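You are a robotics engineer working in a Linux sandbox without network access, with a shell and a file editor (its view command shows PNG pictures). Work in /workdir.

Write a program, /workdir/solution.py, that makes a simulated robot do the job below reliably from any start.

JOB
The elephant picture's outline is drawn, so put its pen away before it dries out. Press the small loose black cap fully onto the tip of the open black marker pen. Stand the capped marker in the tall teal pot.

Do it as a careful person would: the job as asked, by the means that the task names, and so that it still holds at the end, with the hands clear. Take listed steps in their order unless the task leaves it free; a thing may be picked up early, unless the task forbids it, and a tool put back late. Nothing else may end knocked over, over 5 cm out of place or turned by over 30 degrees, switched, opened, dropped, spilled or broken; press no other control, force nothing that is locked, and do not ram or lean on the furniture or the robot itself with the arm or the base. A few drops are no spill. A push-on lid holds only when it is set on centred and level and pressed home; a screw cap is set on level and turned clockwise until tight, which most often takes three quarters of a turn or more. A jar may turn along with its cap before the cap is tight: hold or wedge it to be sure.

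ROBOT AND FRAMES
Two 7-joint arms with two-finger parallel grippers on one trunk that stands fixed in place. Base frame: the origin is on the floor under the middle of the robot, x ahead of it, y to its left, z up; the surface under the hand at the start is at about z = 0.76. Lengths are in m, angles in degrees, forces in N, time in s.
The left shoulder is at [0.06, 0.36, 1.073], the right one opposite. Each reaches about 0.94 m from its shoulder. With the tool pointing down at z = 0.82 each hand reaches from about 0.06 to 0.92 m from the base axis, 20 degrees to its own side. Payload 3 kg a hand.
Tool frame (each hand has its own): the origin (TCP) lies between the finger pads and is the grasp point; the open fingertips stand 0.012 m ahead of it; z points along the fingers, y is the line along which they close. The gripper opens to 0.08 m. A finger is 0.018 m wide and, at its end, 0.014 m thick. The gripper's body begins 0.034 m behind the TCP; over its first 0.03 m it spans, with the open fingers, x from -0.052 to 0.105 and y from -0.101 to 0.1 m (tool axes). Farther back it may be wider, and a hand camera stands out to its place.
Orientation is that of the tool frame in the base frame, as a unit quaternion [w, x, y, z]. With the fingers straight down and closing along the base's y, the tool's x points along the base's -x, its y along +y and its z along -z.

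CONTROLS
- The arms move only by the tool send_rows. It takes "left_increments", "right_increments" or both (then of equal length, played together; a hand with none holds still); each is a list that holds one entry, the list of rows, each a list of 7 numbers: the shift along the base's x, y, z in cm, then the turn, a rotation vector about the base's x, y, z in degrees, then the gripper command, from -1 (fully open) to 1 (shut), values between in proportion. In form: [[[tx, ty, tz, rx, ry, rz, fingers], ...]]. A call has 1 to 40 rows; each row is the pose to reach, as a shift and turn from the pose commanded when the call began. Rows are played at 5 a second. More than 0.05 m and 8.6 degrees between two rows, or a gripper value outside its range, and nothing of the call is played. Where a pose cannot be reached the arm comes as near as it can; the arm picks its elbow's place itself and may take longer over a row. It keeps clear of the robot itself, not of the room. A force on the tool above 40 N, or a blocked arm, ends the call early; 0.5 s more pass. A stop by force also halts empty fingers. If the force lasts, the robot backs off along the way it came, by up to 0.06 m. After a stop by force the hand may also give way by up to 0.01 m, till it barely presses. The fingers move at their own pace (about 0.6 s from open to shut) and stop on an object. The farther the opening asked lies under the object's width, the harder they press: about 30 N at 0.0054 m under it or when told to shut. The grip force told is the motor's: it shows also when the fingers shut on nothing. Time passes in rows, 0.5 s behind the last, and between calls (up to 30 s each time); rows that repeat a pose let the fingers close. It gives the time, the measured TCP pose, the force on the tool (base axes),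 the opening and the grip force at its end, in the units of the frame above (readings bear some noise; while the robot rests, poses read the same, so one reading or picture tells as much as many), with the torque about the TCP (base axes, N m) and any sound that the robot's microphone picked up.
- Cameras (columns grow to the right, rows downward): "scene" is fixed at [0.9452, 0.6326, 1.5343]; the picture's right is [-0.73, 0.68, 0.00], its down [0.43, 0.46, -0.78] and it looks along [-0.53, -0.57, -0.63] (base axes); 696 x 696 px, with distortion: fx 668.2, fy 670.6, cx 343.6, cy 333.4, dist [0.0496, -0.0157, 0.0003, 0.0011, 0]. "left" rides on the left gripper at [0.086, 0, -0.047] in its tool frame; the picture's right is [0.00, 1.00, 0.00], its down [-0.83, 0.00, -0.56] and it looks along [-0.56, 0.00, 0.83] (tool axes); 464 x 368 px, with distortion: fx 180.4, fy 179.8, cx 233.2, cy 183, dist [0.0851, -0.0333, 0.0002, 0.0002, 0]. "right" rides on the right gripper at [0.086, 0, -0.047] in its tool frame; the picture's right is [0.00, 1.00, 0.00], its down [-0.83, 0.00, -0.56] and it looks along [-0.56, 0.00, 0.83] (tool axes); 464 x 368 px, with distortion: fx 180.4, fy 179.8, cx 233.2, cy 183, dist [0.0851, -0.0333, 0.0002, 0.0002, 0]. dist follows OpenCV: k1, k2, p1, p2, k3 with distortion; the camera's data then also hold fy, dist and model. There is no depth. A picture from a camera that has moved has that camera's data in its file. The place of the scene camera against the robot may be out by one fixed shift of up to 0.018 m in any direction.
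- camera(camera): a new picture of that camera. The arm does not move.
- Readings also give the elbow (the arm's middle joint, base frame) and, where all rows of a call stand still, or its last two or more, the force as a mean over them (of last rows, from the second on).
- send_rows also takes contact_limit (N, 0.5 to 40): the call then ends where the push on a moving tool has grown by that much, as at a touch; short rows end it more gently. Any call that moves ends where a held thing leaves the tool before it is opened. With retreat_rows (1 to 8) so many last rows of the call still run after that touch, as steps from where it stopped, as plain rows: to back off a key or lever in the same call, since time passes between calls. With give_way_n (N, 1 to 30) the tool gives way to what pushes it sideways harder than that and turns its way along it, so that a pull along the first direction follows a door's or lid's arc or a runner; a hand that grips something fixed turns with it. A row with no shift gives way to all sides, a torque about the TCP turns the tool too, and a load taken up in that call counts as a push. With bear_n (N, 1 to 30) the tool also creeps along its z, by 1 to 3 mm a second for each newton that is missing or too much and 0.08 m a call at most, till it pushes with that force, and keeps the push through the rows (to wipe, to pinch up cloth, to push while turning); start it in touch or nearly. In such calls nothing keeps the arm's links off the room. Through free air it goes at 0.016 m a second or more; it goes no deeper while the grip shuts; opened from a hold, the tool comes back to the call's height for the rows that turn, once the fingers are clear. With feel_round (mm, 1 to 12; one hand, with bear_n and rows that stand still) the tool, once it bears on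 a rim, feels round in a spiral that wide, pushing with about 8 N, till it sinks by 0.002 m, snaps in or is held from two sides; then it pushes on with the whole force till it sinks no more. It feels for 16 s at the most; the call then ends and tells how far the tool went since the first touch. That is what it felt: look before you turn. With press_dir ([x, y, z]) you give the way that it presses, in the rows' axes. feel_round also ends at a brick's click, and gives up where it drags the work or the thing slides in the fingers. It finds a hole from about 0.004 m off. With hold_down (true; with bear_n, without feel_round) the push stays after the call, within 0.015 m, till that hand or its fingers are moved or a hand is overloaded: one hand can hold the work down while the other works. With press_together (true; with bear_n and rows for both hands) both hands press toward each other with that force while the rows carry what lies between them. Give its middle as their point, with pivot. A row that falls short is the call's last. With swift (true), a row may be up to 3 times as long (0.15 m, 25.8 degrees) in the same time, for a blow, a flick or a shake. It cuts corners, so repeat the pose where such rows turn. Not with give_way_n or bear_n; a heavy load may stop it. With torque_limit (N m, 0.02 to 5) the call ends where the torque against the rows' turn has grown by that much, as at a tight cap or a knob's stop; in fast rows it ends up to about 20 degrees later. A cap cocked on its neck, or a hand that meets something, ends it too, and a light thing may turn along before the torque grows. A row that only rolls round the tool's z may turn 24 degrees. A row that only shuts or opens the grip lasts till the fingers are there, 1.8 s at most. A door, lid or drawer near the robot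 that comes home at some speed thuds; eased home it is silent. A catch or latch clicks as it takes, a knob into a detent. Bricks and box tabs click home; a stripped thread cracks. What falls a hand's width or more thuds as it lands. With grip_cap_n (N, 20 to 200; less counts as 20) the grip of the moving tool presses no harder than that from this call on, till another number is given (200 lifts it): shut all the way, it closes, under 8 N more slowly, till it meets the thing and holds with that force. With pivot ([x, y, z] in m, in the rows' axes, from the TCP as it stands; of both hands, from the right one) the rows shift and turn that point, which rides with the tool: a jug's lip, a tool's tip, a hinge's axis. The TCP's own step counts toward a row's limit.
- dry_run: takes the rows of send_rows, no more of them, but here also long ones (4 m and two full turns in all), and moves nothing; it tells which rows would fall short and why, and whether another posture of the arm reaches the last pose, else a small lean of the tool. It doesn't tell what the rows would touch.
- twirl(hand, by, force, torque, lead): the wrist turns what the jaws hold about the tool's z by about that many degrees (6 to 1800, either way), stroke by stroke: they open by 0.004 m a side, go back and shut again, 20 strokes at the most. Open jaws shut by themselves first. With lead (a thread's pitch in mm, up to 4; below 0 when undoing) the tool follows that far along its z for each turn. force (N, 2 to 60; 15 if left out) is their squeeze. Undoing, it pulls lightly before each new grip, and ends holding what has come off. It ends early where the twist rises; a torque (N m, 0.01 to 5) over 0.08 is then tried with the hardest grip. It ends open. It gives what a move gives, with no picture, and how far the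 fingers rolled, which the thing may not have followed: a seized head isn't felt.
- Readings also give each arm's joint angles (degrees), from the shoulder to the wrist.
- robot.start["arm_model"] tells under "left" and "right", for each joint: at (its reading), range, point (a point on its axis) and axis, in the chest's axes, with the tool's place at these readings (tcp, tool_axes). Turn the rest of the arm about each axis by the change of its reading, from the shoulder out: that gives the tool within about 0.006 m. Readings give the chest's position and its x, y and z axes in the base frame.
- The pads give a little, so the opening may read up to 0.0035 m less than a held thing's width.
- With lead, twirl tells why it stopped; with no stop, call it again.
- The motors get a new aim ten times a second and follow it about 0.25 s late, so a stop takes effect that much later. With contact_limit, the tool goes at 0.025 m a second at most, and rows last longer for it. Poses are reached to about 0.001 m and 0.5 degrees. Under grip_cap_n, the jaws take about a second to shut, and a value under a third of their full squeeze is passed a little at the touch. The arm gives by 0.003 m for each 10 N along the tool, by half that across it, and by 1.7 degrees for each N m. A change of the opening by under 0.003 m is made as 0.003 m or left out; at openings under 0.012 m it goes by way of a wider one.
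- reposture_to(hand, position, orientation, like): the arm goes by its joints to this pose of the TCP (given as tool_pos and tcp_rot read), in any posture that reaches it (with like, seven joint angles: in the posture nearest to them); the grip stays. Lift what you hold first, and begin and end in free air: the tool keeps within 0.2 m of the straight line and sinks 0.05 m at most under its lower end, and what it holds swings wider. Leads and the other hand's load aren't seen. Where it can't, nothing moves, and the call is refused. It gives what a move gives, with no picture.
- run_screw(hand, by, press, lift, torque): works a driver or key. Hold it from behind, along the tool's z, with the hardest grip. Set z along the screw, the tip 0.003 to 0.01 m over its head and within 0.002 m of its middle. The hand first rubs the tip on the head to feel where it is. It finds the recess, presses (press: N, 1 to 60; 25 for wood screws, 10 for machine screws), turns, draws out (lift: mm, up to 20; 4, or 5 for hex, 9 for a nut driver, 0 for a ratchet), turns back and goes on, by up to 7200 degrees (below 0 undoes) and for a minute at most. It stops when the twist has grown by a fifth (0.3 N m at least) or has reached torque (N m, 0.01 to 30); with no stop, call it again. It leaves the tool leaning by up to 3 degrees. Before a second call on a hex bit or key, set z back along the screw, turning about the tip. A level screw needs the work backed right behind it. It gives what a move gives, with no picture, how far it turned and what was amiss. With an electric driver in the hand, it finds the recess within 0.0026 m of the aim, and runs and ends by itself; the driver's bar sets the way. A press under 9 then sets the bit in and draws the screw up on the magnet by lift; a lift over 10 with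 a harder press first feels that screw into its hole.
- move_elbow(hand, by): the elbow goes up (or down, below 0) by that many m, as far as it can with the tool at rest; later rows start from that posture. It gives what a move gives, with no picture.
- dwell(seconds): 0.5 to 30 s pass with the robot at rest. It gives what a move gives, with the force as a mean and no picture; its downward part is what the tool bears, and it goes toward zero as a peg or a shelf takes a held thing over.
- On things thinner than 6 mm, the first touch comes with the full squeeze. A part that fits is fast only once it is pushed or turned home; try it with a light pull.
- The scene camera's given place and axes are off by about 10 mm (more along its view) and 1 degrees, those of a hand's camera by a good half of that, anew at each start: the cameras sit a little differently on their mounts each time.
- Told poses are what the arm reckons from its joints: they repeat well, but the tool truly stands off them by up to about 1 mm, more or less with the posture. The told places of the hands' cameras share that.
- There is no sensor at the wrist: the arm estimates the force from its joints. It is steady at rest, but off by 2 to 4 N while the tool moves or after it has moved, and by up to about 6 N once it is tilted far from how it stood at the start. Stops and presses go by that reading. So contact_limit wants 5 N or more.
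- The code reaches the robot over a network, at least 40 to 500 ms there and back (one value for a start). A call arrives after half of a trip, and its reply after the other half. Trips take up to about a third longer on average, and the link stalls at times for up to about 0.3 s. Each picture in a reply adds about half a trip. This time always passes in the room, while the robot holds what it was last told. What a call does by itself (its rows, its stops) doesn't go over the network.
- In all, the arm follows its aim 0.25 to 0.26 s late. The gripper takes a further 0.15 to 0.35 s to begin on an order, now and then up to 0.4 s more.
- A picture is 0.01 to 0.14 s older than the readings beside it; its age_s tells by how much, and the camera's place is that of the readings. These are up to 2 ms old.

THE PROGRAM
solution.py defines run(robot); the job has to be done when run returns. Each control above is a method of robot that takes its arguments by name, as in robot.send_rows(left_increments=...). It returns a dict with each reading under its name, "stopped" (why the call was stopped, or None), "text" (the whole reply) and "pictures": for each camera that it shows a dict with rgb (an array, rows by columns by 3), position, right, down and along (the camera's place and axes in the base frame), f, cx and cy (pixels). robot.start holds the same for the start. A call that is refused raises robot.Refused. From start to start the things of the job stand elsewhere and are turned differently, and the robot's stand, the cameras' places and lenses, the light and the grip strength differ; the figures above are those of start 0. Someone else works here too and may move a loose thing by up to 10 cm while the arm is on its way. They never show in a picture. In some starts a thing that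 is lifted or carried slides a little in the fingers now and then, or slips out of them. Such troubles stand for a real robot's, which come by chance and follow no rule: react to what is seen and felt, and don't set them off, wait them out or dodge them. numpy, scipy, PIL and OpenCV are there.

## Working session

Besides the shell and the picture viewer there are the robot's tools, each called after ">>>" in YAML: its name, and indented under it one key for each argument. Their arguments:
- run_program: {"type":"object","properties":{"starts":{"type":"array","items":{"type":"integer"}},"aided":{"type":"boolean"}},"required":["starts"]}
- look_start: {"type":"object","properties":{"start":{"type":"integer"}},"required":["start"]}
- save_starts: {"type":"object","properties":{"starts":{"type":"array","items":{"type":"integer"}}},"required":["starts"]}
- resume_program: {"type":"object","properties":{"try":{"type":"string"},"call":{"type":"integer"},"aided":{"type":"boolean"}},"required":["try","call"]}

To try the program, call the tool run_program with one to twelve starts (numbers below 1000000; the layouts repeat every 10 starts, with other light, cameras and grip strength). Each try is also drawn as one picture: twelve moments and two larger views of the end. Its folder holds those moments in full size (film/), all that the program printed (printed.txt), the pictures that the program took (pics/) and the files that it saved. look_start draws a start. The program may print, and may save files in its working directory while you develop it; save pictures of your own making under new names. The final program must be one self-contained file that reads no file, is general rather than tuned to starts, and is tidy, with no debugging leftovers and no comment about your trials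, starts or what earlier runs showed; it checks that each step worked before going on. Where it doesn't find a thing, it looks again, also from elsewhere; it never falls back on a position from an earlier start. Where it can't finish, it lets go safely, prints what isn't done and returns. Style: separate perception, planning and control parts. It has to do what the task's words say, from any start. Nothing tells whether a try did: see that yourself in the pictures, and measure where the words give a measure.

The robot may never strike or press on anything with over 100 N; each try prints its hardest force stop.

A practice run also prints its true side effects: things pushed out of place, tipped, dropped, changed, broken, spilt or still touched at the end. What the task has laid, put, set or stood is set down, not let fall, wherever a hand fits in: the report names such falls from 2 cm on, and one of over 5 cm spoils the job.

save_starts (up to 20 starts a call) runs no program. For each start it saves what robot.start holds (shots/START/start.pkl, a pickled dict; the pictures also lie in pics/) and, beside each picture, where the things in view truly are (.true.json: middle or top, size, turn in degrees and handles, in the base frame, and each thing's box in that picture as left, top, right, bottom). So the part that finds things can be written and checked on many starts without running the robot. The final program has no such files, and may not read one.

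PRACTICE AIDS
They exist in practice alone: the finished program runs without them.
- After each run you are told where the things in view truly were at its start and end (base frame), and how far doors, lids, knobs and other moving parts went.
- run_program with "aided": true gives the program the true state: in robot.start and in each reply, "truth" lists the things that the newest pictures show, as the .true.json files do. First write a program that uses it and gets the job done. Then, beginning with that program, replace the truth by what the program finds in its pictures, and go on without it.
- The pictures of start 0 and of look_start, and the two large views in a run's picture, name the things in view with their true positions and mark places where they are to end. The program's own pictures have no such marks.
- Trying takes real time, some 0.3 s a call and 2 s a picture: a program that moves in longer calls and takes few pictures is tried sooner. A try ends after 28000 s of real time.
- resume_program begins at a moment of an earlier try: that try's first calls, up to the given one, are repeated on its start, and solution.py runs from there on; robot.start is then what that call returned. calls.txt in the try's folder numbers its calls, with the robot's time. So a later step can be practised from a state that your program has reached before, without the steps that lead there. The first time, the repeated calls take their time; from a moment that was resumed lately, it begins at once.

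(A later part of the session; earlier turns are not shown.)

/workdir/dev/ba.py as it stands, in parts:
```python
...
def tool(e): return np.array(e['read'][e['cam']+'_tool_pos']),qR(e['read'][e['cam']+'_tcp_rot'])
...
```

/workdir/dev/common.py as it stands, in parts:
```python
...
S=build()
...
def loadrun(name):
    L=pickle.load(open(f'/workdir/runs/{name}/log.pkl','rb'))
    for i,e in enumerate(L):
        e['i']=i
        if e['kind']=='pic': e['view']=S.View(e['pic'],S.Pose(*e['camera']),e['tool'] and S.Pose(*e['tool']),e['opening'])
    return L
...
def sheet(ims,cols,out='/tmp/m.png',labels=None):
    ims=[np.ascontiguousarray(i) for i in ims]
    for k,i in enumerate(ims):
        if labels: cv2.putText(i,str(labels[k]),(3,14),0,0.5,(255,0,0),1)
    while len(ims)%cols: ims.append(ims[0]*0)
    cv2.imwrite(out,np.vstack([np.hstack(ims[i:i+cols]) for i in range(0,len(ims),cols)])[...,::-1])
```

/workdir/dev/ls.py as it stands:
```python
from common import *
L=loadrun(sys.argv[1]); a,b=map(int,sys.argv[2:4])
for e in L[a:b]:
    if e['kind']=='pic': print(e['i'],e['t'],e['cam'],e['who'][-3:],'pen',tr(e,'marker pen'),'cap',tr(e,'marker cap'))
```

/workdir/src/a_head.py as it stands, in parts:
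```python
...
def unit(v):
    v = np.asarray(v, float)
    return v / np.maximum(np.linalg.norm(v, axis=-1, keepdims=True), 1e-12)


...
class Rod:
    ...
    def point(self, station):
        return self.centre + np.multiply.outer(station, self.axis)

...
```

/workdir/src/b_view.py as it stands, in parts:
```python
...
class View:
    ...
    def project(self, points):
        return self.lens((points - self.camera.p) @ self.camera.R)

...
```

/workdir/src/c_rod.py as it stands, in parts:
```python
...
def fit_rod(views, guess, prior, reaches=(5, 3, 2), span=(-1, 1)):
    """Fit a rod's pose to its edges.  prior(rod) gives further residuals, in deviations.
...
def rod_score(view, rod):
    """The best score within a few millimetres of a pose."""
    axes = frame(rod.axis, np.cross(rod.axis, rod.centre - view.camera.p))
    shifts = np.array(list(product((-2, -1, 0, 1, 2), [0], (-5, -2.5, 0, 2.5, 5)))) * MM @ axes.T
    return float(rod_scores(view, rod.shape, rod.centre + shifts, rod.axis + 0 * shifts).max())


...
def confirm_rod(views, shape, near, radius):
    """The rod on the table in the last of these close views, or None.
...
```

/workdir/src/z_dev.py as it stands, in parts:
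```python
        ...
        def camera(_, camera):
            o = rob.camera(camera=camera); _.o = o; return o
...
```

>>> run_program:
  starts: [0,1,3,4]
  aided: true

```text
start 0: the program ran to its end; ended at 820 s after 508 calls; force stops 0; side effects: none; picture: runs/008_start0/film.png
truly, at the start (base frame, m): marker pen middle [0.743, -0.079, 0.765], turned 75.0 degrees; brush pot middle [0.413, 0.37, 0.81], turned -8.0 degrees; paint jar middle [0.758, -0.127, 0.779], turned -118.0 degrees; marker cap middle [0.57, -0.039, 0.781], turned -90.0 degrees; blank board middle [0.68, 0.36, 0.762], turned -97.0 degrees; paint jar lid middle [0.772, -0.177, 0.77], turned -90.0 degrees; elephant picture middle [0.731, -0.221, 0.762], turned -107.0 degrees; paint jar lid middle [0.879, -0.186, 0.795], turned -104.0 degrees; marker cap middle [0.642, 0.484, 0.766], turned 85.0 degrees; paint jar lid middle [0.897, -0.124, 0.795], turned -91.0 degrees; paint jar lid middle [0.888, -0.062, 0.795], turned -78.0 degrees; flat paintbrush middle [0.668, -0.303, 0.767], turned 45.0 degrees; blue marker pen middle [0.695, 0.48, 0.766], turned 85.0 degrees; marker cap middle [0.632, 0.51, 0.766], turned 92.0 degrees; paint jar lid middle [0.879, 0.0, 0.795], turned -115.0 degrees; stick-on mirror middle [0.632, 0.119, 0.762], turned -90.0 degrees
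truly, at the end (base frame, m): marker pen middle [0.743, -0.079, 0.765], turned 75.0 degrees; brush pot middle [0.413, 0.37, 0.81], turned -8.0 degrees; tape roll middle [0.62, -0.392, 0.763], turned 91.0 degrees; eraser middle [0.62, -0.5, 0.766], turned -65.0 degrees; marker cap middle [0.642, 0.484, 0.766], turned 85.0 degrees; marker cap middle [0.632, 0.51, 0.766], turned 92.0 degrees; blank board middle [0.68, 0.36, 0.762], turned -97.0 degrees; flat paintbrush middle [0.668, -0.303, 0.767], turned 45.0 degrees; blue marker pen middle [0.695, 0.48, 0.766], turned 85.0 degrees; red marker pen middle [0.685, 0.512, 0.766], turned 92.0 degrees; pencil middle [0.728, -0.41, 0.763], turned -18.0 degrees; mixing cup middle [0.753, -0.485, 0.776], turned -69.0 degrees; elephant picture middle [0.731, -0.221, 0.762], turned -107.0 degrees; dryer switch middle [0.776, -0.635, 0.81], slid to -0.0 (shut 0.0, open 0.016); rinsing glass middle [0.85, -0.455, 0.803], turned -90.0 degrees; stick-on mirror middle [0.632, 0.119, 0.762], turned -90.0 degrees
truly, parts that move: dryer switch slides from 0 (shut) to 16 (open) mm: -0 at the start, -0 to -0 on the way, -0 at the end
Trying again: the fingers met something above the pen.
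Trying again: the fingers met something above the pen.
Trying again: the fingers met something above the pen.
Trying again: the fingers met something above the pen.
Trying again: the fingers did not close on the pen.
Trying again: the fingers met something above the pen.
Trying again: the fingers met something above the pen.
Trying again: the fingers met something above the pen.
Trying again: the fingers met something above the pen.
Trying again: the fingers met something above the pen.
Trying again: the fingers met something above the pen.
Trying again: the fingers met something above the pen.
Trying again: the fingers met something above the pen.
Trying again: the fingers met something above the pen.
Trying again: the fingers met something above the pen.
Trying again: the fingers met something above the pen.
Trying again: the fingers met something above the pen.
Trying again: the pen is no longer where it was.
Trying again: the fingers did not close on the pen.
Trying again: the fingers did not close on the pen.
Trying again: the fingers did not close on the pen.
Trying again: the fingers did not close on the pen.
Trying again: the fingers did not close on the pen.
Trying again: the fingers did not close on the pen.
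Trying again: the fingers did not close on the pen.
Trying again: the fingers did not close on the pen.
Trying again: the fingers did not close on the pen.
Trying again: the fingers did not close on the pen.
Trying again: the fingers did not close on the pen.
Trying again: the fingers did not close on the pen.
Not done: the marker is not capped or put away, because too many steps went wrong.

start 1: the program ran to its end; ended at 835 s after 514 calls; force stops 0; side effects: none; picture: runs/008_start1/film.png
truly, at the start (base frame, m): marker pen middle [0.743, -0.13, 0.765], turned 75.0 degrees; brush pot middle [0.516, 0.341, 0.81], turned 19.0 degrees; marker cap middle [0.57, -0.089, 0.781], turned -90.0 degrees; paint jar middle [0.757, -0.177, 0.779], turned -118.0 degrees; elephant picture middle [0.731, -0.271, 0.762], turned -107.0 degrees; paint jar lid middle [0.772, -0.227, 0.77], turned -90.0 degrees; flat paintbrush middle [0.668, -0.354, 0.767], turned 45.0 degrees; paint jar lid middle [0.879, -0.236, 0.795], turned -104.0 degrees; paint jar lid middle [0.897, -0.174, 0.795], turned -91.0 degrees; paint jar lid middle [0.888, -0.112, 0.795], turned -78.0 degrees; paint jar lid middle [0.888, -0.298, 0.795], turned -67.0 degrees; paint jar middle [0.879, -0.236, 0.779], turned -104.0 degrees; stick-on mirror middle [0.641, 0.025, 0.762], turned -90.0 degrees; paint jar lid middle [0.879, -0.05, 0.795], turned -115.0 degrees; paint jar middle [0.897, -0.174, 0.779], turned -91.0 degrees; stick-on mirror middle [0.668, 0.031, 0.762], turned -90.0 degrees
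truly, at the end (base frame, m): marker pen middle [0.743, -0.13, 0.765], turned 75.0 degrees; brush pot middle [0.516, 0.341, 0.81], turned 19.0 degrees; tape roll middle [0.624, -0.441, 0.763], turned 95.0 degrees; marker cap middle [0.632, 0.46, 0.766], turned 92.0 degrees; marker cap middle [0.642, 0.434, 0.766], turned 85.0 degrees; flat paintbrush middle [0.668, -0.354, 0.767], turned 45.0 degrees; eraser middle [0.62, -0.55, 0.766], turned -65.0 degrees; red marker pen middle [0.685, 0.462, 0.766], turned 92.0 degrees; blue marker pen middle [0.695, 0.43, 0.766], turned 85.0 degrees; blank board middle [0.68, 0.31, 0.762], turned -97.0 degrees; pencil middle [0.729, -0.458, 0.763], turned -24.0 degrees; mixing cup middle [0.745, -0.54, 0.776], turned -77.0 degrees; elephant picture middle [0.731, -0.271, 0.762], turned -107.0 degrees; paint jar lid middle [0.772, -0.227, 0.77], turned -90.0 degrees; marker cap middle [0.57, -0.089, 0.781], turned -90.0 degrees; rinsing glass middle [0.85, -0.505, 0.803], turned -90.0 degrees
truly, parts that move: dryer switch slides from 0 (shut) to 16 (open) mm: -0 at the start, -0 to -0 on the way, -0 at the end
Trying again: the fingers met something above the pen.
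Trying again: the fingers met something above the pen.
Trying again: the fingers met something above the pen.
Trying again: the fingers met something above the pen.
Trying again: the fingers met something above the pen.
Trying again: the fingers met something above the pen.
Trying again: the fingers met something above the pen.
Trying again: the fingers met something above the pen.
Trying again: the fingers met something above the pen.
Trying again: the fingers met something above the pen.
Trying again: the fingers met something above the pen.
Trying again: the fingers met something above the pen.
Trying again: the fingers did not close on the pen.
Trying again: the fingers did not close on the pen.
Trying again: the fingers did not close on the pen.
Trying again: the fingers did not close on the pen.
Trying again: the pen is no longer where it was.
Trying again: the fingers did not close on the pen.
Trying again: the fingers did not close on the pen.
Trying again: the fingers did not close on the pen.
Trying again: the fingers did not close on the pen.
Trying again: the fingers did not close on the pen.
Trying again: the fingers did not close on the pen.
Trying again: the fingers did not close on the pen.
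Trying again: it is not clear which way the pen points.
Trying again: the fingers did not close on the pen.
Trying again: it is not clear which way the pen points.
Trying again: the fingers did not close on the pen.
Trying again: it is not clear which way the pen points.
Trying again: the fingers did not close on the pen.
Not done: the marker is not capped or put away, because too many steps went wrong.

start 3: the program ran to its end; ended at 897 s after 457 calls; force stops 0; side effects: none; picture: runs/008_start3/film.png
truly, at the start (base frame, m): marker pen middle [0.743, -0.13, 0.765], turned 75.0 degrees; brush pot middle [0.514, 0.216, 0.81], turned -124.0 degrees; marker cap middle [0.57, -0.089, 0.781], turned -90.0 degrees; paint jar middle [0.757, -0.177, 0.779], turned -118.0 degrees; blank board middle [0.68, 0.31, 0.762], turned -97.0 degrees; elephant picture middle [0.731, -0.271, 0.762], turned -107.0 degrees; paint jar lid middle [0.772, -0.227, 0.77], turned -90.0 degrees; flat paintbrush middle [0.668, -0.354, 0.767], turned 45.0 degrees; stick-on mirror middle [0.632, 0.068, 0.762], turned -90.0 degrees; stick-on mirror middle [0.659, 0.074, 0.762], turned -90.0 degrees
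truly, at the end (base frame, m): marker pen middle [0.743, -0.13, 0.765], turned 75.0 degrees; brush pot middle [0.514, 0.216, 0.81], turned -124.0 degrees; tape roll middle [0.63, -0.437, 0.763], turned 96.0 degrees; marker cap middle [0.632, 0.46, 0.766], turned 92.0 degrees; marker cap middle [0.643, 0.436, 0.766], turned 85.0 degrees; flat paintbrush middle [0.668, -0.354, 0.767], turned 45.0 degrees; eraser middle [0.62, -0.55, 0.766], turned -65.0 degrees; red marker pen middle [0.685, 0.462, 0.766], turned 92.0 degrees; blue marker pen middle [0.695, 0.432, 0.765], turned 85.0 degrees; blank board middle [0.68, 0.31, 0.762], turned -97.0 degrees; pencil middle [0.734, -0.442, 0.763], turned -14.0 degrees; mixing cup middle [0.756, -0.503, 0.776], turned -91.0 degrees; elephant picture middle [0.731, -0.271, 0.762], turned -107.0 degrees; paint jar lid middle [0.772, -0.227, 0.77], turned -90.0 degrees; marker cap middle [0.57, -0.089, 0.781], turned -90.0 degrees; rinsing glass middle [0.85, -0.505, 0.803], turned -90.0 degrees
truly, parts that move: painting turntable turns from 0 (shut) to 360 (open) degrees: 0 at the start, 0 to 0 on the way, 0 at the end; dryer switch slides from 0 (shut) to 16 (open) mm: -0 at the start, -0 to -0 on the way, -0 at the end
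Trying again: the pen is no longer where it was.
Trying again: the pen is no longer where it was.
Trying again: the pen is no longer where it was.
Trying again: the pen is no longer where it was.
Trying again: the pen is no longer where it was.
Trying again: the pen is no longer where it was.
Trying again: the pen is no longer where it was.
Trying again: the fingers met something above the pen.
Trying again: the fingers met something above the pen.
Trying again: the fingers met something above the pen.
Trying again: the fingers met something above the pen.
Trying again: the fingers met something above the pen.
Trying again: the fingers met something above the pen.
Trying again: the fingers met something above the pen.
Trying again: the fingers met something above the pen.
Trying again: the fingers met something above the pen.
Trying again: the fingers met something above the pen.
Trying again: the fingers met something above the pen.
Trying again: the fingers met something above the pen.
Trying again: the fingers met something above the pen.
Trying again: the fingers met something above the pen.
Trying again: the fingers met something above the pen.
Trying again: the fingers met something above the pen.
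Trying again: the fingers met something above the pen.
Trying again: the fingers met something above the pen.
Trying again: the pen is no longer where it was.
Trying again: the pen is no longer where it was.
Trying again: the pen is no longer where it was.
Trying again: the pen is no longer where it was.
Trying again: the fingers met something above the pen.
Not done: the marker is not capped or put away, because too many steps went wrong.

start 4: the program ran to its end; ended at 647 s after 391 calls; force stops 0; side effects: red marker was pushed out of place; black marker/cap is still touched; picture: runs/008_start4/film.png
truly, at the start (base frame, m): marker pen middle [0.693, -0.179, 0.765], turned 75.0 degrees; brush pot middle [0.318, 0.023, 0.81], turned 59.0 degrees; marker cap middle [0.52, -0.139, 0.781], turned -90.0 degrees; flat paintbrush middle [0.618, -0.403, 0.767], turned 45.0 degrees; elephant picture middle [0.681, -0.321, 0.762], turned -107.0 degrees; tape roll middle [0.58, -0.487, 0.763], turned 96.0 degrees; stick-on mirror middle [0.582, 0.019, 0.762], turned -90.0 degrees; stick-on mirror middle [0.609, 0.024, 0.762], turned -90.0 degrees; paint jar middle [0.708, -0.227, 0.779], turned -118.0 degrees; backing card middle [0.6, 0.0, 0.76], turned -78.0 degrees; paint jar lid middle [0.722, -0.277, 0.77], turned -90.0 degrees; stick-on mirror middle [0.591, -0.024, 0.762], turned -90.0 degrees; stick-on mirror middle [0.618, -0.019, 0.762], turned -90.0 degrees; blank board middle [0.63, 0.26, 0.762], turned -97.0 degrees; pencil middle [0.684, -0.492, 0.763], turned -14.0 degrees
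truly, at the end (base frame, m): marker pen middle [0.565, -0.138, 0.916], turned -76.0 degrees; brush pot middle [0.318, 0.023, 0.81], turned 59.0 degrees; marker cap middle [0.517, -0.159, 0.924], turned -79.0 degrees; stick-on mirror middle [0.591, -0.024, 0.762], turned -90.0 degrees; stick-on mirror middle [0.618, -0.019, 0.762], turned -90.0 degrees; backing card middle [0.6, 0.0, 0.76], turned -78.0 degrees; stick-on mirror middle [0.582, 0.019, 0.762], turned -90.0 degrees; paint jar middle [0.706, -0.234, 0.779], turned -120.0 degrees; tape roll middle [0.58, -0.487, 0.763], turned 96.0 degrees; stick-on mirror middle [0.609, 0.024, 0.762], turned -90.0 degrees; flat paintbrush middle [0.618, -0.405, 0.767], turned 45.0 degrees; elephant picture middle [0.68, -0.323, 0.762], turned -107.0 degrees; paint jar lid middle [0.722, -0.278, 0.77], turned -90.0 degrees; pencil middle [0.684, -0.492, 0.763], turned -14.0 degrees; eraser middle [0.57, -0.6, 0.766], turned -65.0 degrees; mixing cup middle [0.7, -0.545, 0.776], turned -90.0 degrees
truly, parts that move: painting turntable turns from 0 (shut) to 360 (open) degrees: 0 at the start, 0 to 0 on the way, 0 at the end
Trying again: the pen is no longer where it was.
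Trying again: the fingers met something above the pen.
Trying again: the fingers met something above the pen.
Trying again: the fingers met something above the pen.
Trying again: the pen is no longer where it was.
Trying again: the fingers met something above the pen.
Trying again: the pen is no longer where it was.
Trying again: the fingers met something above the pen.
Trying again: the cap slipped out of the fingers.
Trying again: the marker did not reach the pot's floor.
Trying again: the marker did not reach the pot's floor.
Trying again: the marker did not reach the pot's floor.
Trying again: the marker did not reach the pot's floor.
Trying again: the marker did not reach the pot's floor.
Trying again: the marker did not reach the pot's floor.
Trying again: the marker did not reach the pot's floor.
Trying again: the marker did not reach the pot's floor.
Trying again: the marker did not reach the pot's floor.
Trying again: the marker did not reach the pot's floor.
Trying again: the marker did not reach the pot's floor.
Trying again: the marker did not reach the pot's floor.
Trying again: the marker did not reach the pot's floor.
Trying again: the marker did not reach the pot's floor.
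Not done: the marker is not in the pot, because too many steps went wrong.
While clearing the left hand: the left hand did not get where it should (out of reach).
```

```bash
cd /workdir && head -24 runs/008_start0/dev.txt | cut -c1-260; echo; head -20 runs/008_start3/dev.txt | cut -c1-260; echo; grep -v "^   call" runs/008_start4/dev.txt | cut -c1-220 | sed -n '1,8p;55,110p'
```

```text
/workdir/runs/008_start0
[0.0] > survey
[2.0] < survey (([0.4, 0.4, 0.9]), {'pen': ([[ 727.4, -388. ,764.8], [ 744.9,-83. ,764.8], [ 681.8,504.4,764.8]]), 'cap': ([[ 570. ,-42.5,781. ], [ 667.5, -375. ,765.3], [ 745. , -390. ,765.3], [ 897.5, -310. ,781. ], [ 762.5,-80. ,765.3], [ 645. ,502.5,765.3]
[2.0] > inspect pen [ 727.4 -388.   764.8]
[12.5] < inspect pen [ 744.2 -395.8  763.5] ax [ 55.8 -13.2  -0.2]
[12.5] > hover
[28.9] < hover ('right', 'pen [ 732.3 -392.9  763.4] ax [-55.6  14.    0. ]', 'yaw', 166)
[28.9] > pick right
   call 31.5 ['right'] dict_keys(['contact_limit']) stopped in row 5 (right hand): the force on the tool changed by as much as was asked; the  [] [array([ 758.6, -399. ,  805.1])]
[31.5] ! pick: the fingers met something above the pen
[31.5] > inspect pen [ 744.2 -395.8  763.5]
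[35.4] < inspect pen [ 741.3 -394.6  764.9] ax [ 55.8 -13.2   0.1]
[35.4] > hover
[52.0] < hover ('right', 'pen [ 731.7 -393.   764.4] ax [-55.5  14.1  -0. ]', 'yaw', 166)
[52.0] > pick right
   call 54.5 ['right'] dict_keys(['contact_limit']) stopped in row 5 (right hand): the force on the tool changed by as much as was asked; the  [] [array([ 757.8, -399.7,  805. ])]
[54.5] ! pick: the fingers met something above the pen
[54.5] > inspect pen [ 741.3 -394.6  764.9]
[58.3] < inspect pen [ 743.2 -395.2  764.5] ax [ 55.8 -13.2  -0. ]
[58.3] > hover
[75.0] < hover ('right', 'pen [ 731.2 -392.7  764.3] ax [-55.5  14.1  -0. ]', 'yaw', 166)
[75.0] > pick right
   call 77.6 ['right'] dict_keys(['contact_limit']) stopped in row 6 (right hand): the force on the tool changed by as much as was asked; the  [] [array([ 753.1, -397.6,  805. ])]
[77.6] ! pick: the fingers met something above the pen

/workdir/runs/008_start3
[0.0] > survey
[2.1] < survey (([0.5, 0.2, 0.9]), {'pen': ([[ 674.4,454.7,764.8], [ 743.6, -126.2,764.8], [ 745.1, -439.5,764.8]]), 'cap': ([[ 570. ,-87.5,781. ], [ 665. , -420. ,765.3], [ 725. , -120. ,765.3], [ 647.5,452.5,765.3]]), 'capped marker': ([], dtype=float64)}, [
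[2.1] > inspect pen [674.4 454.7 764.8]
[22.8] < inspect pen [692.3 424.1 765. ] ax [-57.2   3.2  -0.1]
[22.8] > hover
[28.3] ! hover: the pen is no longer where it was
[28.3] > inspect pen [692.3 424.1 765. ]
[41.7] < inspect pen [688.2 425.6 763.4] ax [-57.1   4.9   0.1]
[41.7] > hover
[47.3] ! hover: the pen is no longer where it was
[47.3] > inspect pen [688.2 425.6 763.4]
[60.0] < inspect pen [692.8 457.  765. ] ax [57.   5.9  0.1]
[60.0] > hover
[65.2] ! hover: the pen is no longer where it was
[65.2] > inspect pen [692.8 457.  765. ]
[78.2] < inspect pen [687.8 425.1 764.9] ax [-57.2   3.2  -0. ]
[78.2] > hover
[83.2] < hover ('left', 'pen [693.6 422.6 763.4] ax [-57.3   1.3   0.1]', 'yaw', 179)
[83.2] > pick left

/workdir/runs/008_start4
[0.0] > survey
[1.9] < survey (([0.3, 0. , 0.9]), {'pen': ([[ 636.8,401.9,764.8], [ 684.9, -180.5,764.8], [ 659.9, -483. ,764.8]]), 'cap': ([[ 517.5, -142.5,781. ], [ 625. , -470. ,765.3], [ 685. , -485. ,765.3], [ 660. , -167.5,765.3]
[1.9] > inspect pen [636.8 401.9 764.8]
[21.1] < inspect pen [638.3 372.1 764.7] ax [-57.2   3.9  -0. ]
[21.1] > hover
[25.9] < hover ('left', 'pen [632.1 373.8 764.7] ax [-57.1   4.1  -0. ]', 'yaw', 176)
[25.9] > pick left
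[197.4] < inspect None
[207.1] > inspect pen [ 684.9 -180.5  764.8]
[215.4] < inspect pen [ 692.8 -179.3  764. ] ax [-55.3  15.    0.2]
[215.4] > hover
[220.6] < hover ('right', 'pen [ 692.7 -179.4  763.9] ax [-55.3  15.    0.1]', 'yaw', 165)
[220.6] > pick right
[231.4] < pick [('pen [26.5 -0.   9.3] ax [57.3  0.  -0.2]', 0.0094)]
[231.4] > inspect cap [ 517.5 -142.5  781. ]
[245.5] < inspect cap [ 519.9 -140.2  780.1] ax [  0.2  -0.1 -57.3]
[245.5] > hover
[251.1] < hover ('left', 'cap [ 520.2 -138.8  781.6] ax [ -0.1   0.1 -57.3]', 'yaw', 60)
[251.1] > pick left
[260.0] < pick [('cap [-0.6  0.   8. ] ax [-0.2 -0.  57.3]', 0.0115), ('pen [26.5 -0.   9.3] ax [57.3  0.  -0.2]', 0.0094)]
[260.0] > meet
[262.7] ! meet: the cap slipped out of the fingers
[262.7] > inspect cap [525.  -60.7 985.5]
[271.8] < inspect cap [642.5 -50.3 763.8] ax [48.7 30.1 -0. ]
[271.8] > hover
[278.1] < hover ('left', 'cap [642.  -49.  765.3] ax [49.1 29.5 -0. ]', 'yaw', 31)
[278.1] > pick left
[289.0] < pick [('cap [-0.5 -0.   9.7] ax [57.3  0.  -0. ]', 0.0108), ('pen [26.5 -0.   9.3] ax [57.3  0.  -0.2]', 0.0094)]
[301.5] > inspect cap [ 600.  -120.   765.3]
[311.9] < inspect cap [ 599.9 -118.7  764.5] ax [-42.5  38.5   0.1]
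[311.9] > hover
[315.5] < hover ('left', 'cap [ 600.3 -118.1  765.4] ax [-42.2  38.7  -0. ]', 'yaw', 138)
[315.5] > pick left
[326.5] < pick [('cap [9. 0. 9.] ax [57.3  0.   0.1]', 0.012), ('pen [26.5 -0.   9.3] ax [57.3  0.  -0.2]', 0.0094)]
[326.5] > meet
[335.4] > gauge
   fit_held pen [26.5 -0.   9.3] ax [57.3  0.  -0.2] -> pen [25.1  0.3 11.1] ax [57.  -0.   5.9] 0.88
   fit_held cap [9. 0. 9.] ax [57.3  0.   0.1] -> cap [ 8.1  1.2 10.1] ax [57.3  0.3 -0.5] 0.76
[341.1] < gauge ['cap [ 8.1  1.2 10.1] ax [57.3  0.3 -0.5]', 'pen [25.1  0.3 11.1] ax [57.  -0.   5.9]']
[341.1] > slide_on
[354.1] < slide_on False depth 31.2 F 0.8 0.1 grip 30.2 30.0
[354.1] > press
[358.9] < press True depth 32.1 F 10.4 -10.2 grip 29.8 30.1
[358.9] > relax
[360.5] < relax None depth 40.8 F -6.4 2.6 grip 29.4 30.0
[365.0] > hand_over
[365.0] > meet
   fit_held capped marker [25.1  0.3 11.1] ax [57.  -0.   5.9] -> capped marker [23.9  0.4 13.4] ax [56.9  0.6  7.1] 0.92
[382.9] > pass_on
[390.6] > stand_in_pot
[390.6] > measure_marker
   fit_held capped marker [ 0.  0. 62.] ax [ -0.   -0.  -57.3] -> capped marker [ 7.1  0.6 90.2] ax [ 12.7  -0.4 -55.9] 0.79
[395.0] < measure_marker capped marker [ 7.1  0.6 90.2] ax [ 12.7  -0.4 -55.9]
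[395.0] > locate_pot
[400.3] < locate_pot [318.  26. 860.]
[411.8] ! stand_in_pot: the marker did not reach the pot's floor
[411.8] > stand_in_pot
[411.8] > measure_marker
   fit_held capped marker [ 7.1  0.6 90.2] ax [ 12.7  -0.4 -55.9] -> capped marker [-39.8   1.1 132.6] ax [-10.9   0.8 -56.2] 0.92
[414.7] < measure_marker capped marker [-39.8   1.1 132.6] ax [-10.9   0.8 -56.2]
[414.7] > locate_pot
[418.0] < locate_pot [318.  26. 860.]
[429.3] ! stand_in_pot: the marker did not reach the pot's floor
```

View /workdir/runs/008_start4/film.png

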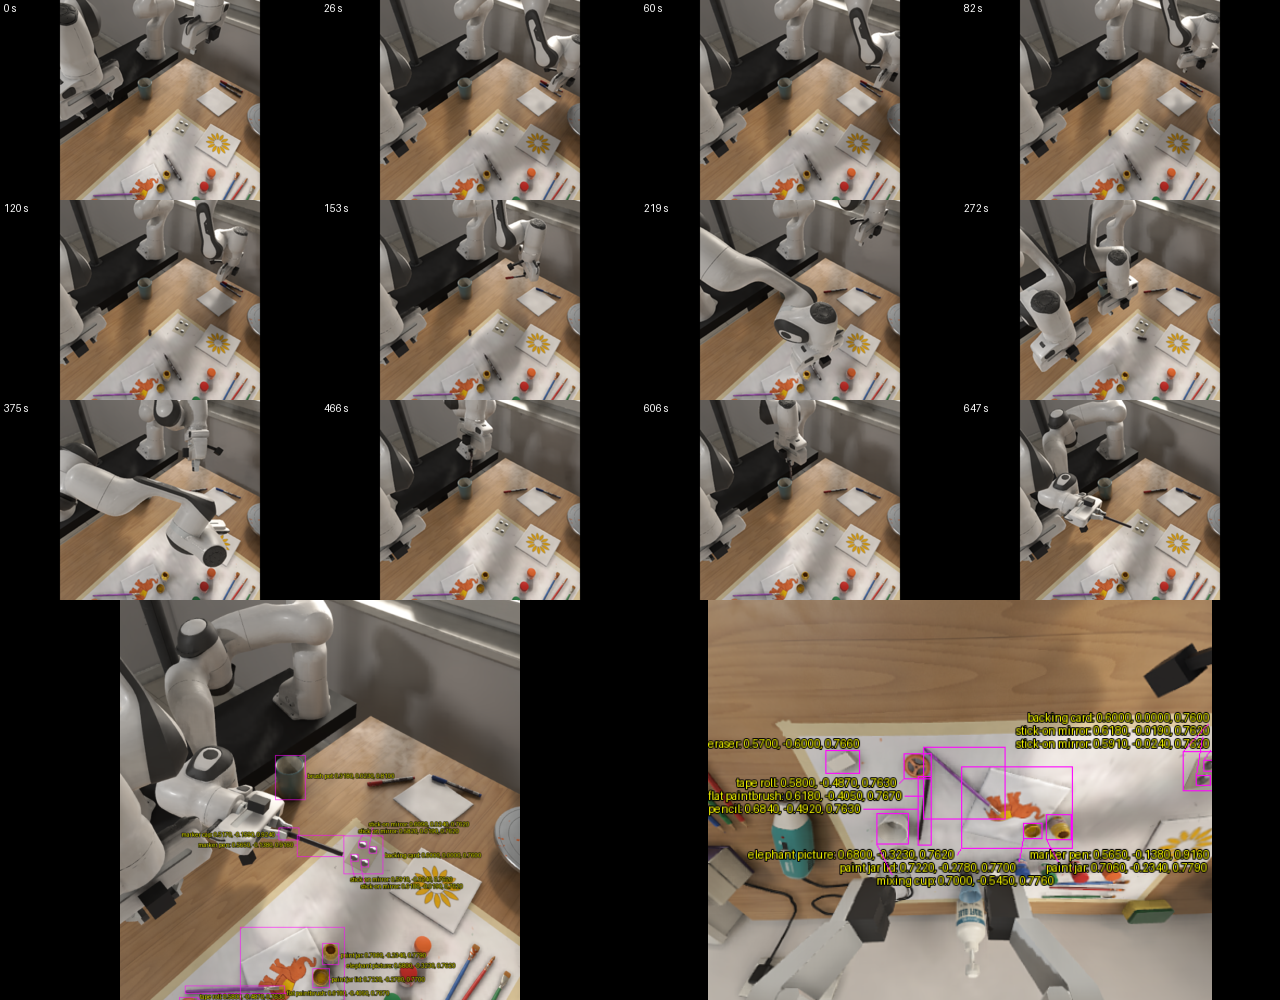

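```bash
cd /workdir/dev && cat >> common.py <<'E'
def strip(e,T,half=100,w=14,step=0.25):
    v=e['view']; ac=S.unit(np.cross(T.axis,T.centre-v.camera.p))
    s=np.arange(-half,half,step)*1e-3; o=np.arange(-w,w,step)*1e-3
    px=v.project(T.point(s)[None]+o[:,None,None]*ac).astype(np.float32)
    return cv2.remap(e['pic']['rgb'],px[...,0],px[...,1],cv2.INTER_CUBIC)
E
cat > t16.py <<'E'
from common import *
ims=[];lab=[]
for r,n in (('008_start0',3),('008_start1',3),('008_start3',6),('008_start4',8)):
    L=loadrun(r); k=0; seen=[]
    for e in L:
        if e['kind']!='pic' or 'inspect' not in e['who']: continue
        v=e['view']; p=v.tool.p.copy()
        if any(np.linalg.norm(p-q)<0.015 for q in seen): continue
        seen.append(p)
        R=S.confirm_rod([v],S.PEN,p,0.18)
        if R:
            ims.append(strip(e,R)); lab.append(f'{r} {e["i"]} {S.rod_score(v,R):.2f} {S.fit_rod([v],R,S.on_table,(2,))[1][0]:.2f}'); k+=1
            if k>=n: break
sheet(ims,2,labels=lab)
E
python3 t16.py
```

```text
(no output)
```

View /tmp/m.png

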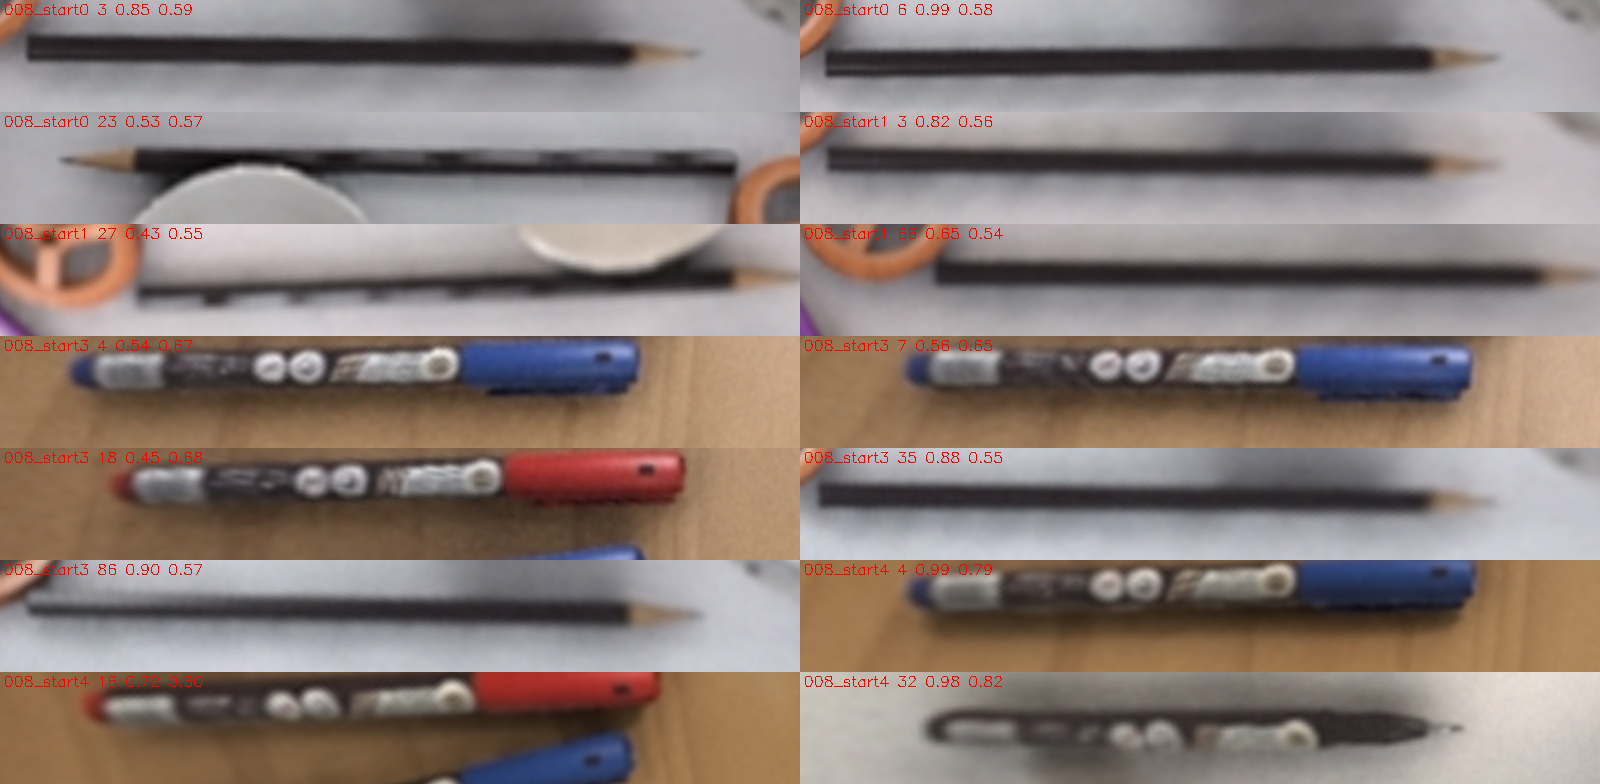

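```bash
cd /workdir/dev && python3 ls.py 008_start4 32 62 | cut -c1-190; cat > t17.py <<'E'
from common import *
L=loadrun('008_start4'); ims=[];lab=[]
for e in L:
    if e['kind']=='pic' and any(w in e['who'] for w in ('gauge','hand_over','measure_marker','locate_pot','check_pot')) and len(ims)<9:
        ims.append(e['pic']['rgb'].copy()); lab.append(f"{e['i']} {e['cam']} {e['who'][-2:]}")
sheet(ims,3,labels=lab)
E
python3 t17.py
```

```text
32 215.4 right ['inspect', 'look_out', 'look'] pen [([0.693, -0.179, 0.765], 75.0, 90)] cap [([0.52, -0.139, 0.781], -90.0, 0)]
33 220.6 right ['hover', 'find_again', 'look'] pen [([0.693, -0.179, 0.765], 75.0, 90)] cap []
34 224.5 right ['pick', 'find_again', 'look'] pen [([0.693, -0.179, 0.765], 75.0, 90)] cap []
35 239.8 left ['inspect', 'look_out', 'look'] pen [([0.514, -0.35, 0.908], 91.0, 94)] cap [([0.52, -0.139, 0.781], -90.0, 0)]
36 245.5 left ['inspect', 'look_out', 'look'] pen [([0.514, -0.35, 0.908], 91.0, 94)] cap [([0.52, -0.139, 0.781], -90.0, 0)]
37 251.1 left ['hover', 'find_again', 'look'] pen [([0.514, -0.35, 0.908], 91.0, 94)] cap [([0.52, -0.139, 0.781], -90.0, 0)]
38 255.3 left ['pick', 'find_again', 'look'] pen [([0.514, -0.35, 0.908], 91.0, 94)] cap [([0.52, -0.139, 0.781], -90.0, 0)]
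39 266.2 left ['inspect', 'look_out', 'look'] pen [([0.514, -0.35, 0.909], 91.0, 94)] cap [([0.642, -0.049, 0.765], -58.0, 90), ([0.474, 0.202, 0.766], 144.0, 90)]
40 271.8 left ['inspect', 'look_out', 'look'] pen [([0.514, -0.35, 0.909], 91.0, 94)] cap [([0.642, -0.049, 0.765], -58.0, 90), ([0.474, 0.202, 0.766], 144.0, 90)]
41 278.1 left ['hover', 'find_again', 'look'] pen [([0.514, -0.35, 0.909], 91.0, 94)] cap [([0.642, -0.049, 0.765], -58.0, 90)]
42 282.1 left ['pick', 'find_again', 'look'] pen [([0.514, -0.35, 0.909], 91.0, 94)] cap [([0.642, -0.049, 0.765], -58.0, 90)]
43 306.2 left ['inspect', 'look_out', 'look'] pen [([0.514, -0.35, 0.909], 91.0, 94)] cap [([0.6, -0.119, 0.765], 48.0, 90)]
44 311.9 left ['inspect', 'look_out', 'look'] pen [([0.514, -0.35, 0.909], 91.0, 94)] cap [([0.6, -0.119, 0.765], 48.0, 90)]
45 315.5 left ['hover', 'find_again', 'look'] pen [([0.514, -0.35, 0.909], 91.0, 94)] cap [([0.6, -0.119, 0.765], 48.0, 90)]
46 319.5 left ['pick', 'find_again', 'look'] pen [([0.514, -0.35, 0.909], 91.0, 94)] cap [([0.6, -0.119, 0.765], 48.0, 90)]
47 338.8 left ['next_step', 'join', 'gauge'] pen [([0.628, -0.189, 0.907], 35.0, 46)] cap [([0.604, -0.139, 0.946], 30.0, 40)]
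48 338.8 right ['next_step', 'join', 'gauge'] pen [([0.628, -0.189, 0.907], 35.0, 46)] cap [([0.604, -0.139, 0.946], 30.0, 40)]
51 376.7 left ['do', 'next_step', 'hand_over'] pen [([0.651, 0.008, 0.906], 37.0, 42)] cap [([0.626, 0.033, 0.945], 32.0, 42)]
52 376.7 right ['do', 'next_step', 'hand_over'] pen [([0.651, 0.008, 0.906], 37.0, 42)] cap [([0.626, 0.033, 0.945], 32.0, 42)]
54 395.0 left ['stand_in_pot', 'measure_marker', 'look'] pen [([0.624, 0.04, 0.959], 119.0, 2)] cap [([0.624, 0.037, 1.011], 112.0, 2), ([0.474, 0.202, 0.766], 144.0, 90)]
56 400.3 left ['stand_in_pot', 'locate_pot', 'look'] pen [([0.314, -0.024, 0.981], 97.0, 14)] cap [([0.313, -0.037, 1.032], 89.0, 14)]
57 402.2 left ['stand_in_pot', 'check_pot', 'look'] pen [([0.317, 0.016, 0.966], 97.0, 14)] cap [([0.317, 0.002, 1.017], 89.0, 14), ([0.474, 0.202, 0.766], 144.0, 90)]
58 407.4 left ['stand_in_pot', 'check_pot', 'look'] pen [([0.318, 0.013, 0.871], 97.0, 14)] cap [([0.317, 0.0, 0.922], 89.0, 14)]
59 414.7 left ['stand_in_pot', 'measure_marker', 'look'] pen [([0.316, -0.014, 0.986], 95.0, 14)] cap [([0.315, -0.027, 1.036], 87.0, 14), ([0.474, 0.202, 0.766], 144.0, 90)]
61 418.0 left ['stand_in_pot', 'locate_pot', 'look'] pen [([0.317, 0.039, 1.033], 97.0, 10)] cap [([0.317, 0.047, 1.085], 89.0, 10), ([0.474, 0.202, 0.766], 144.0, 90)]
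```

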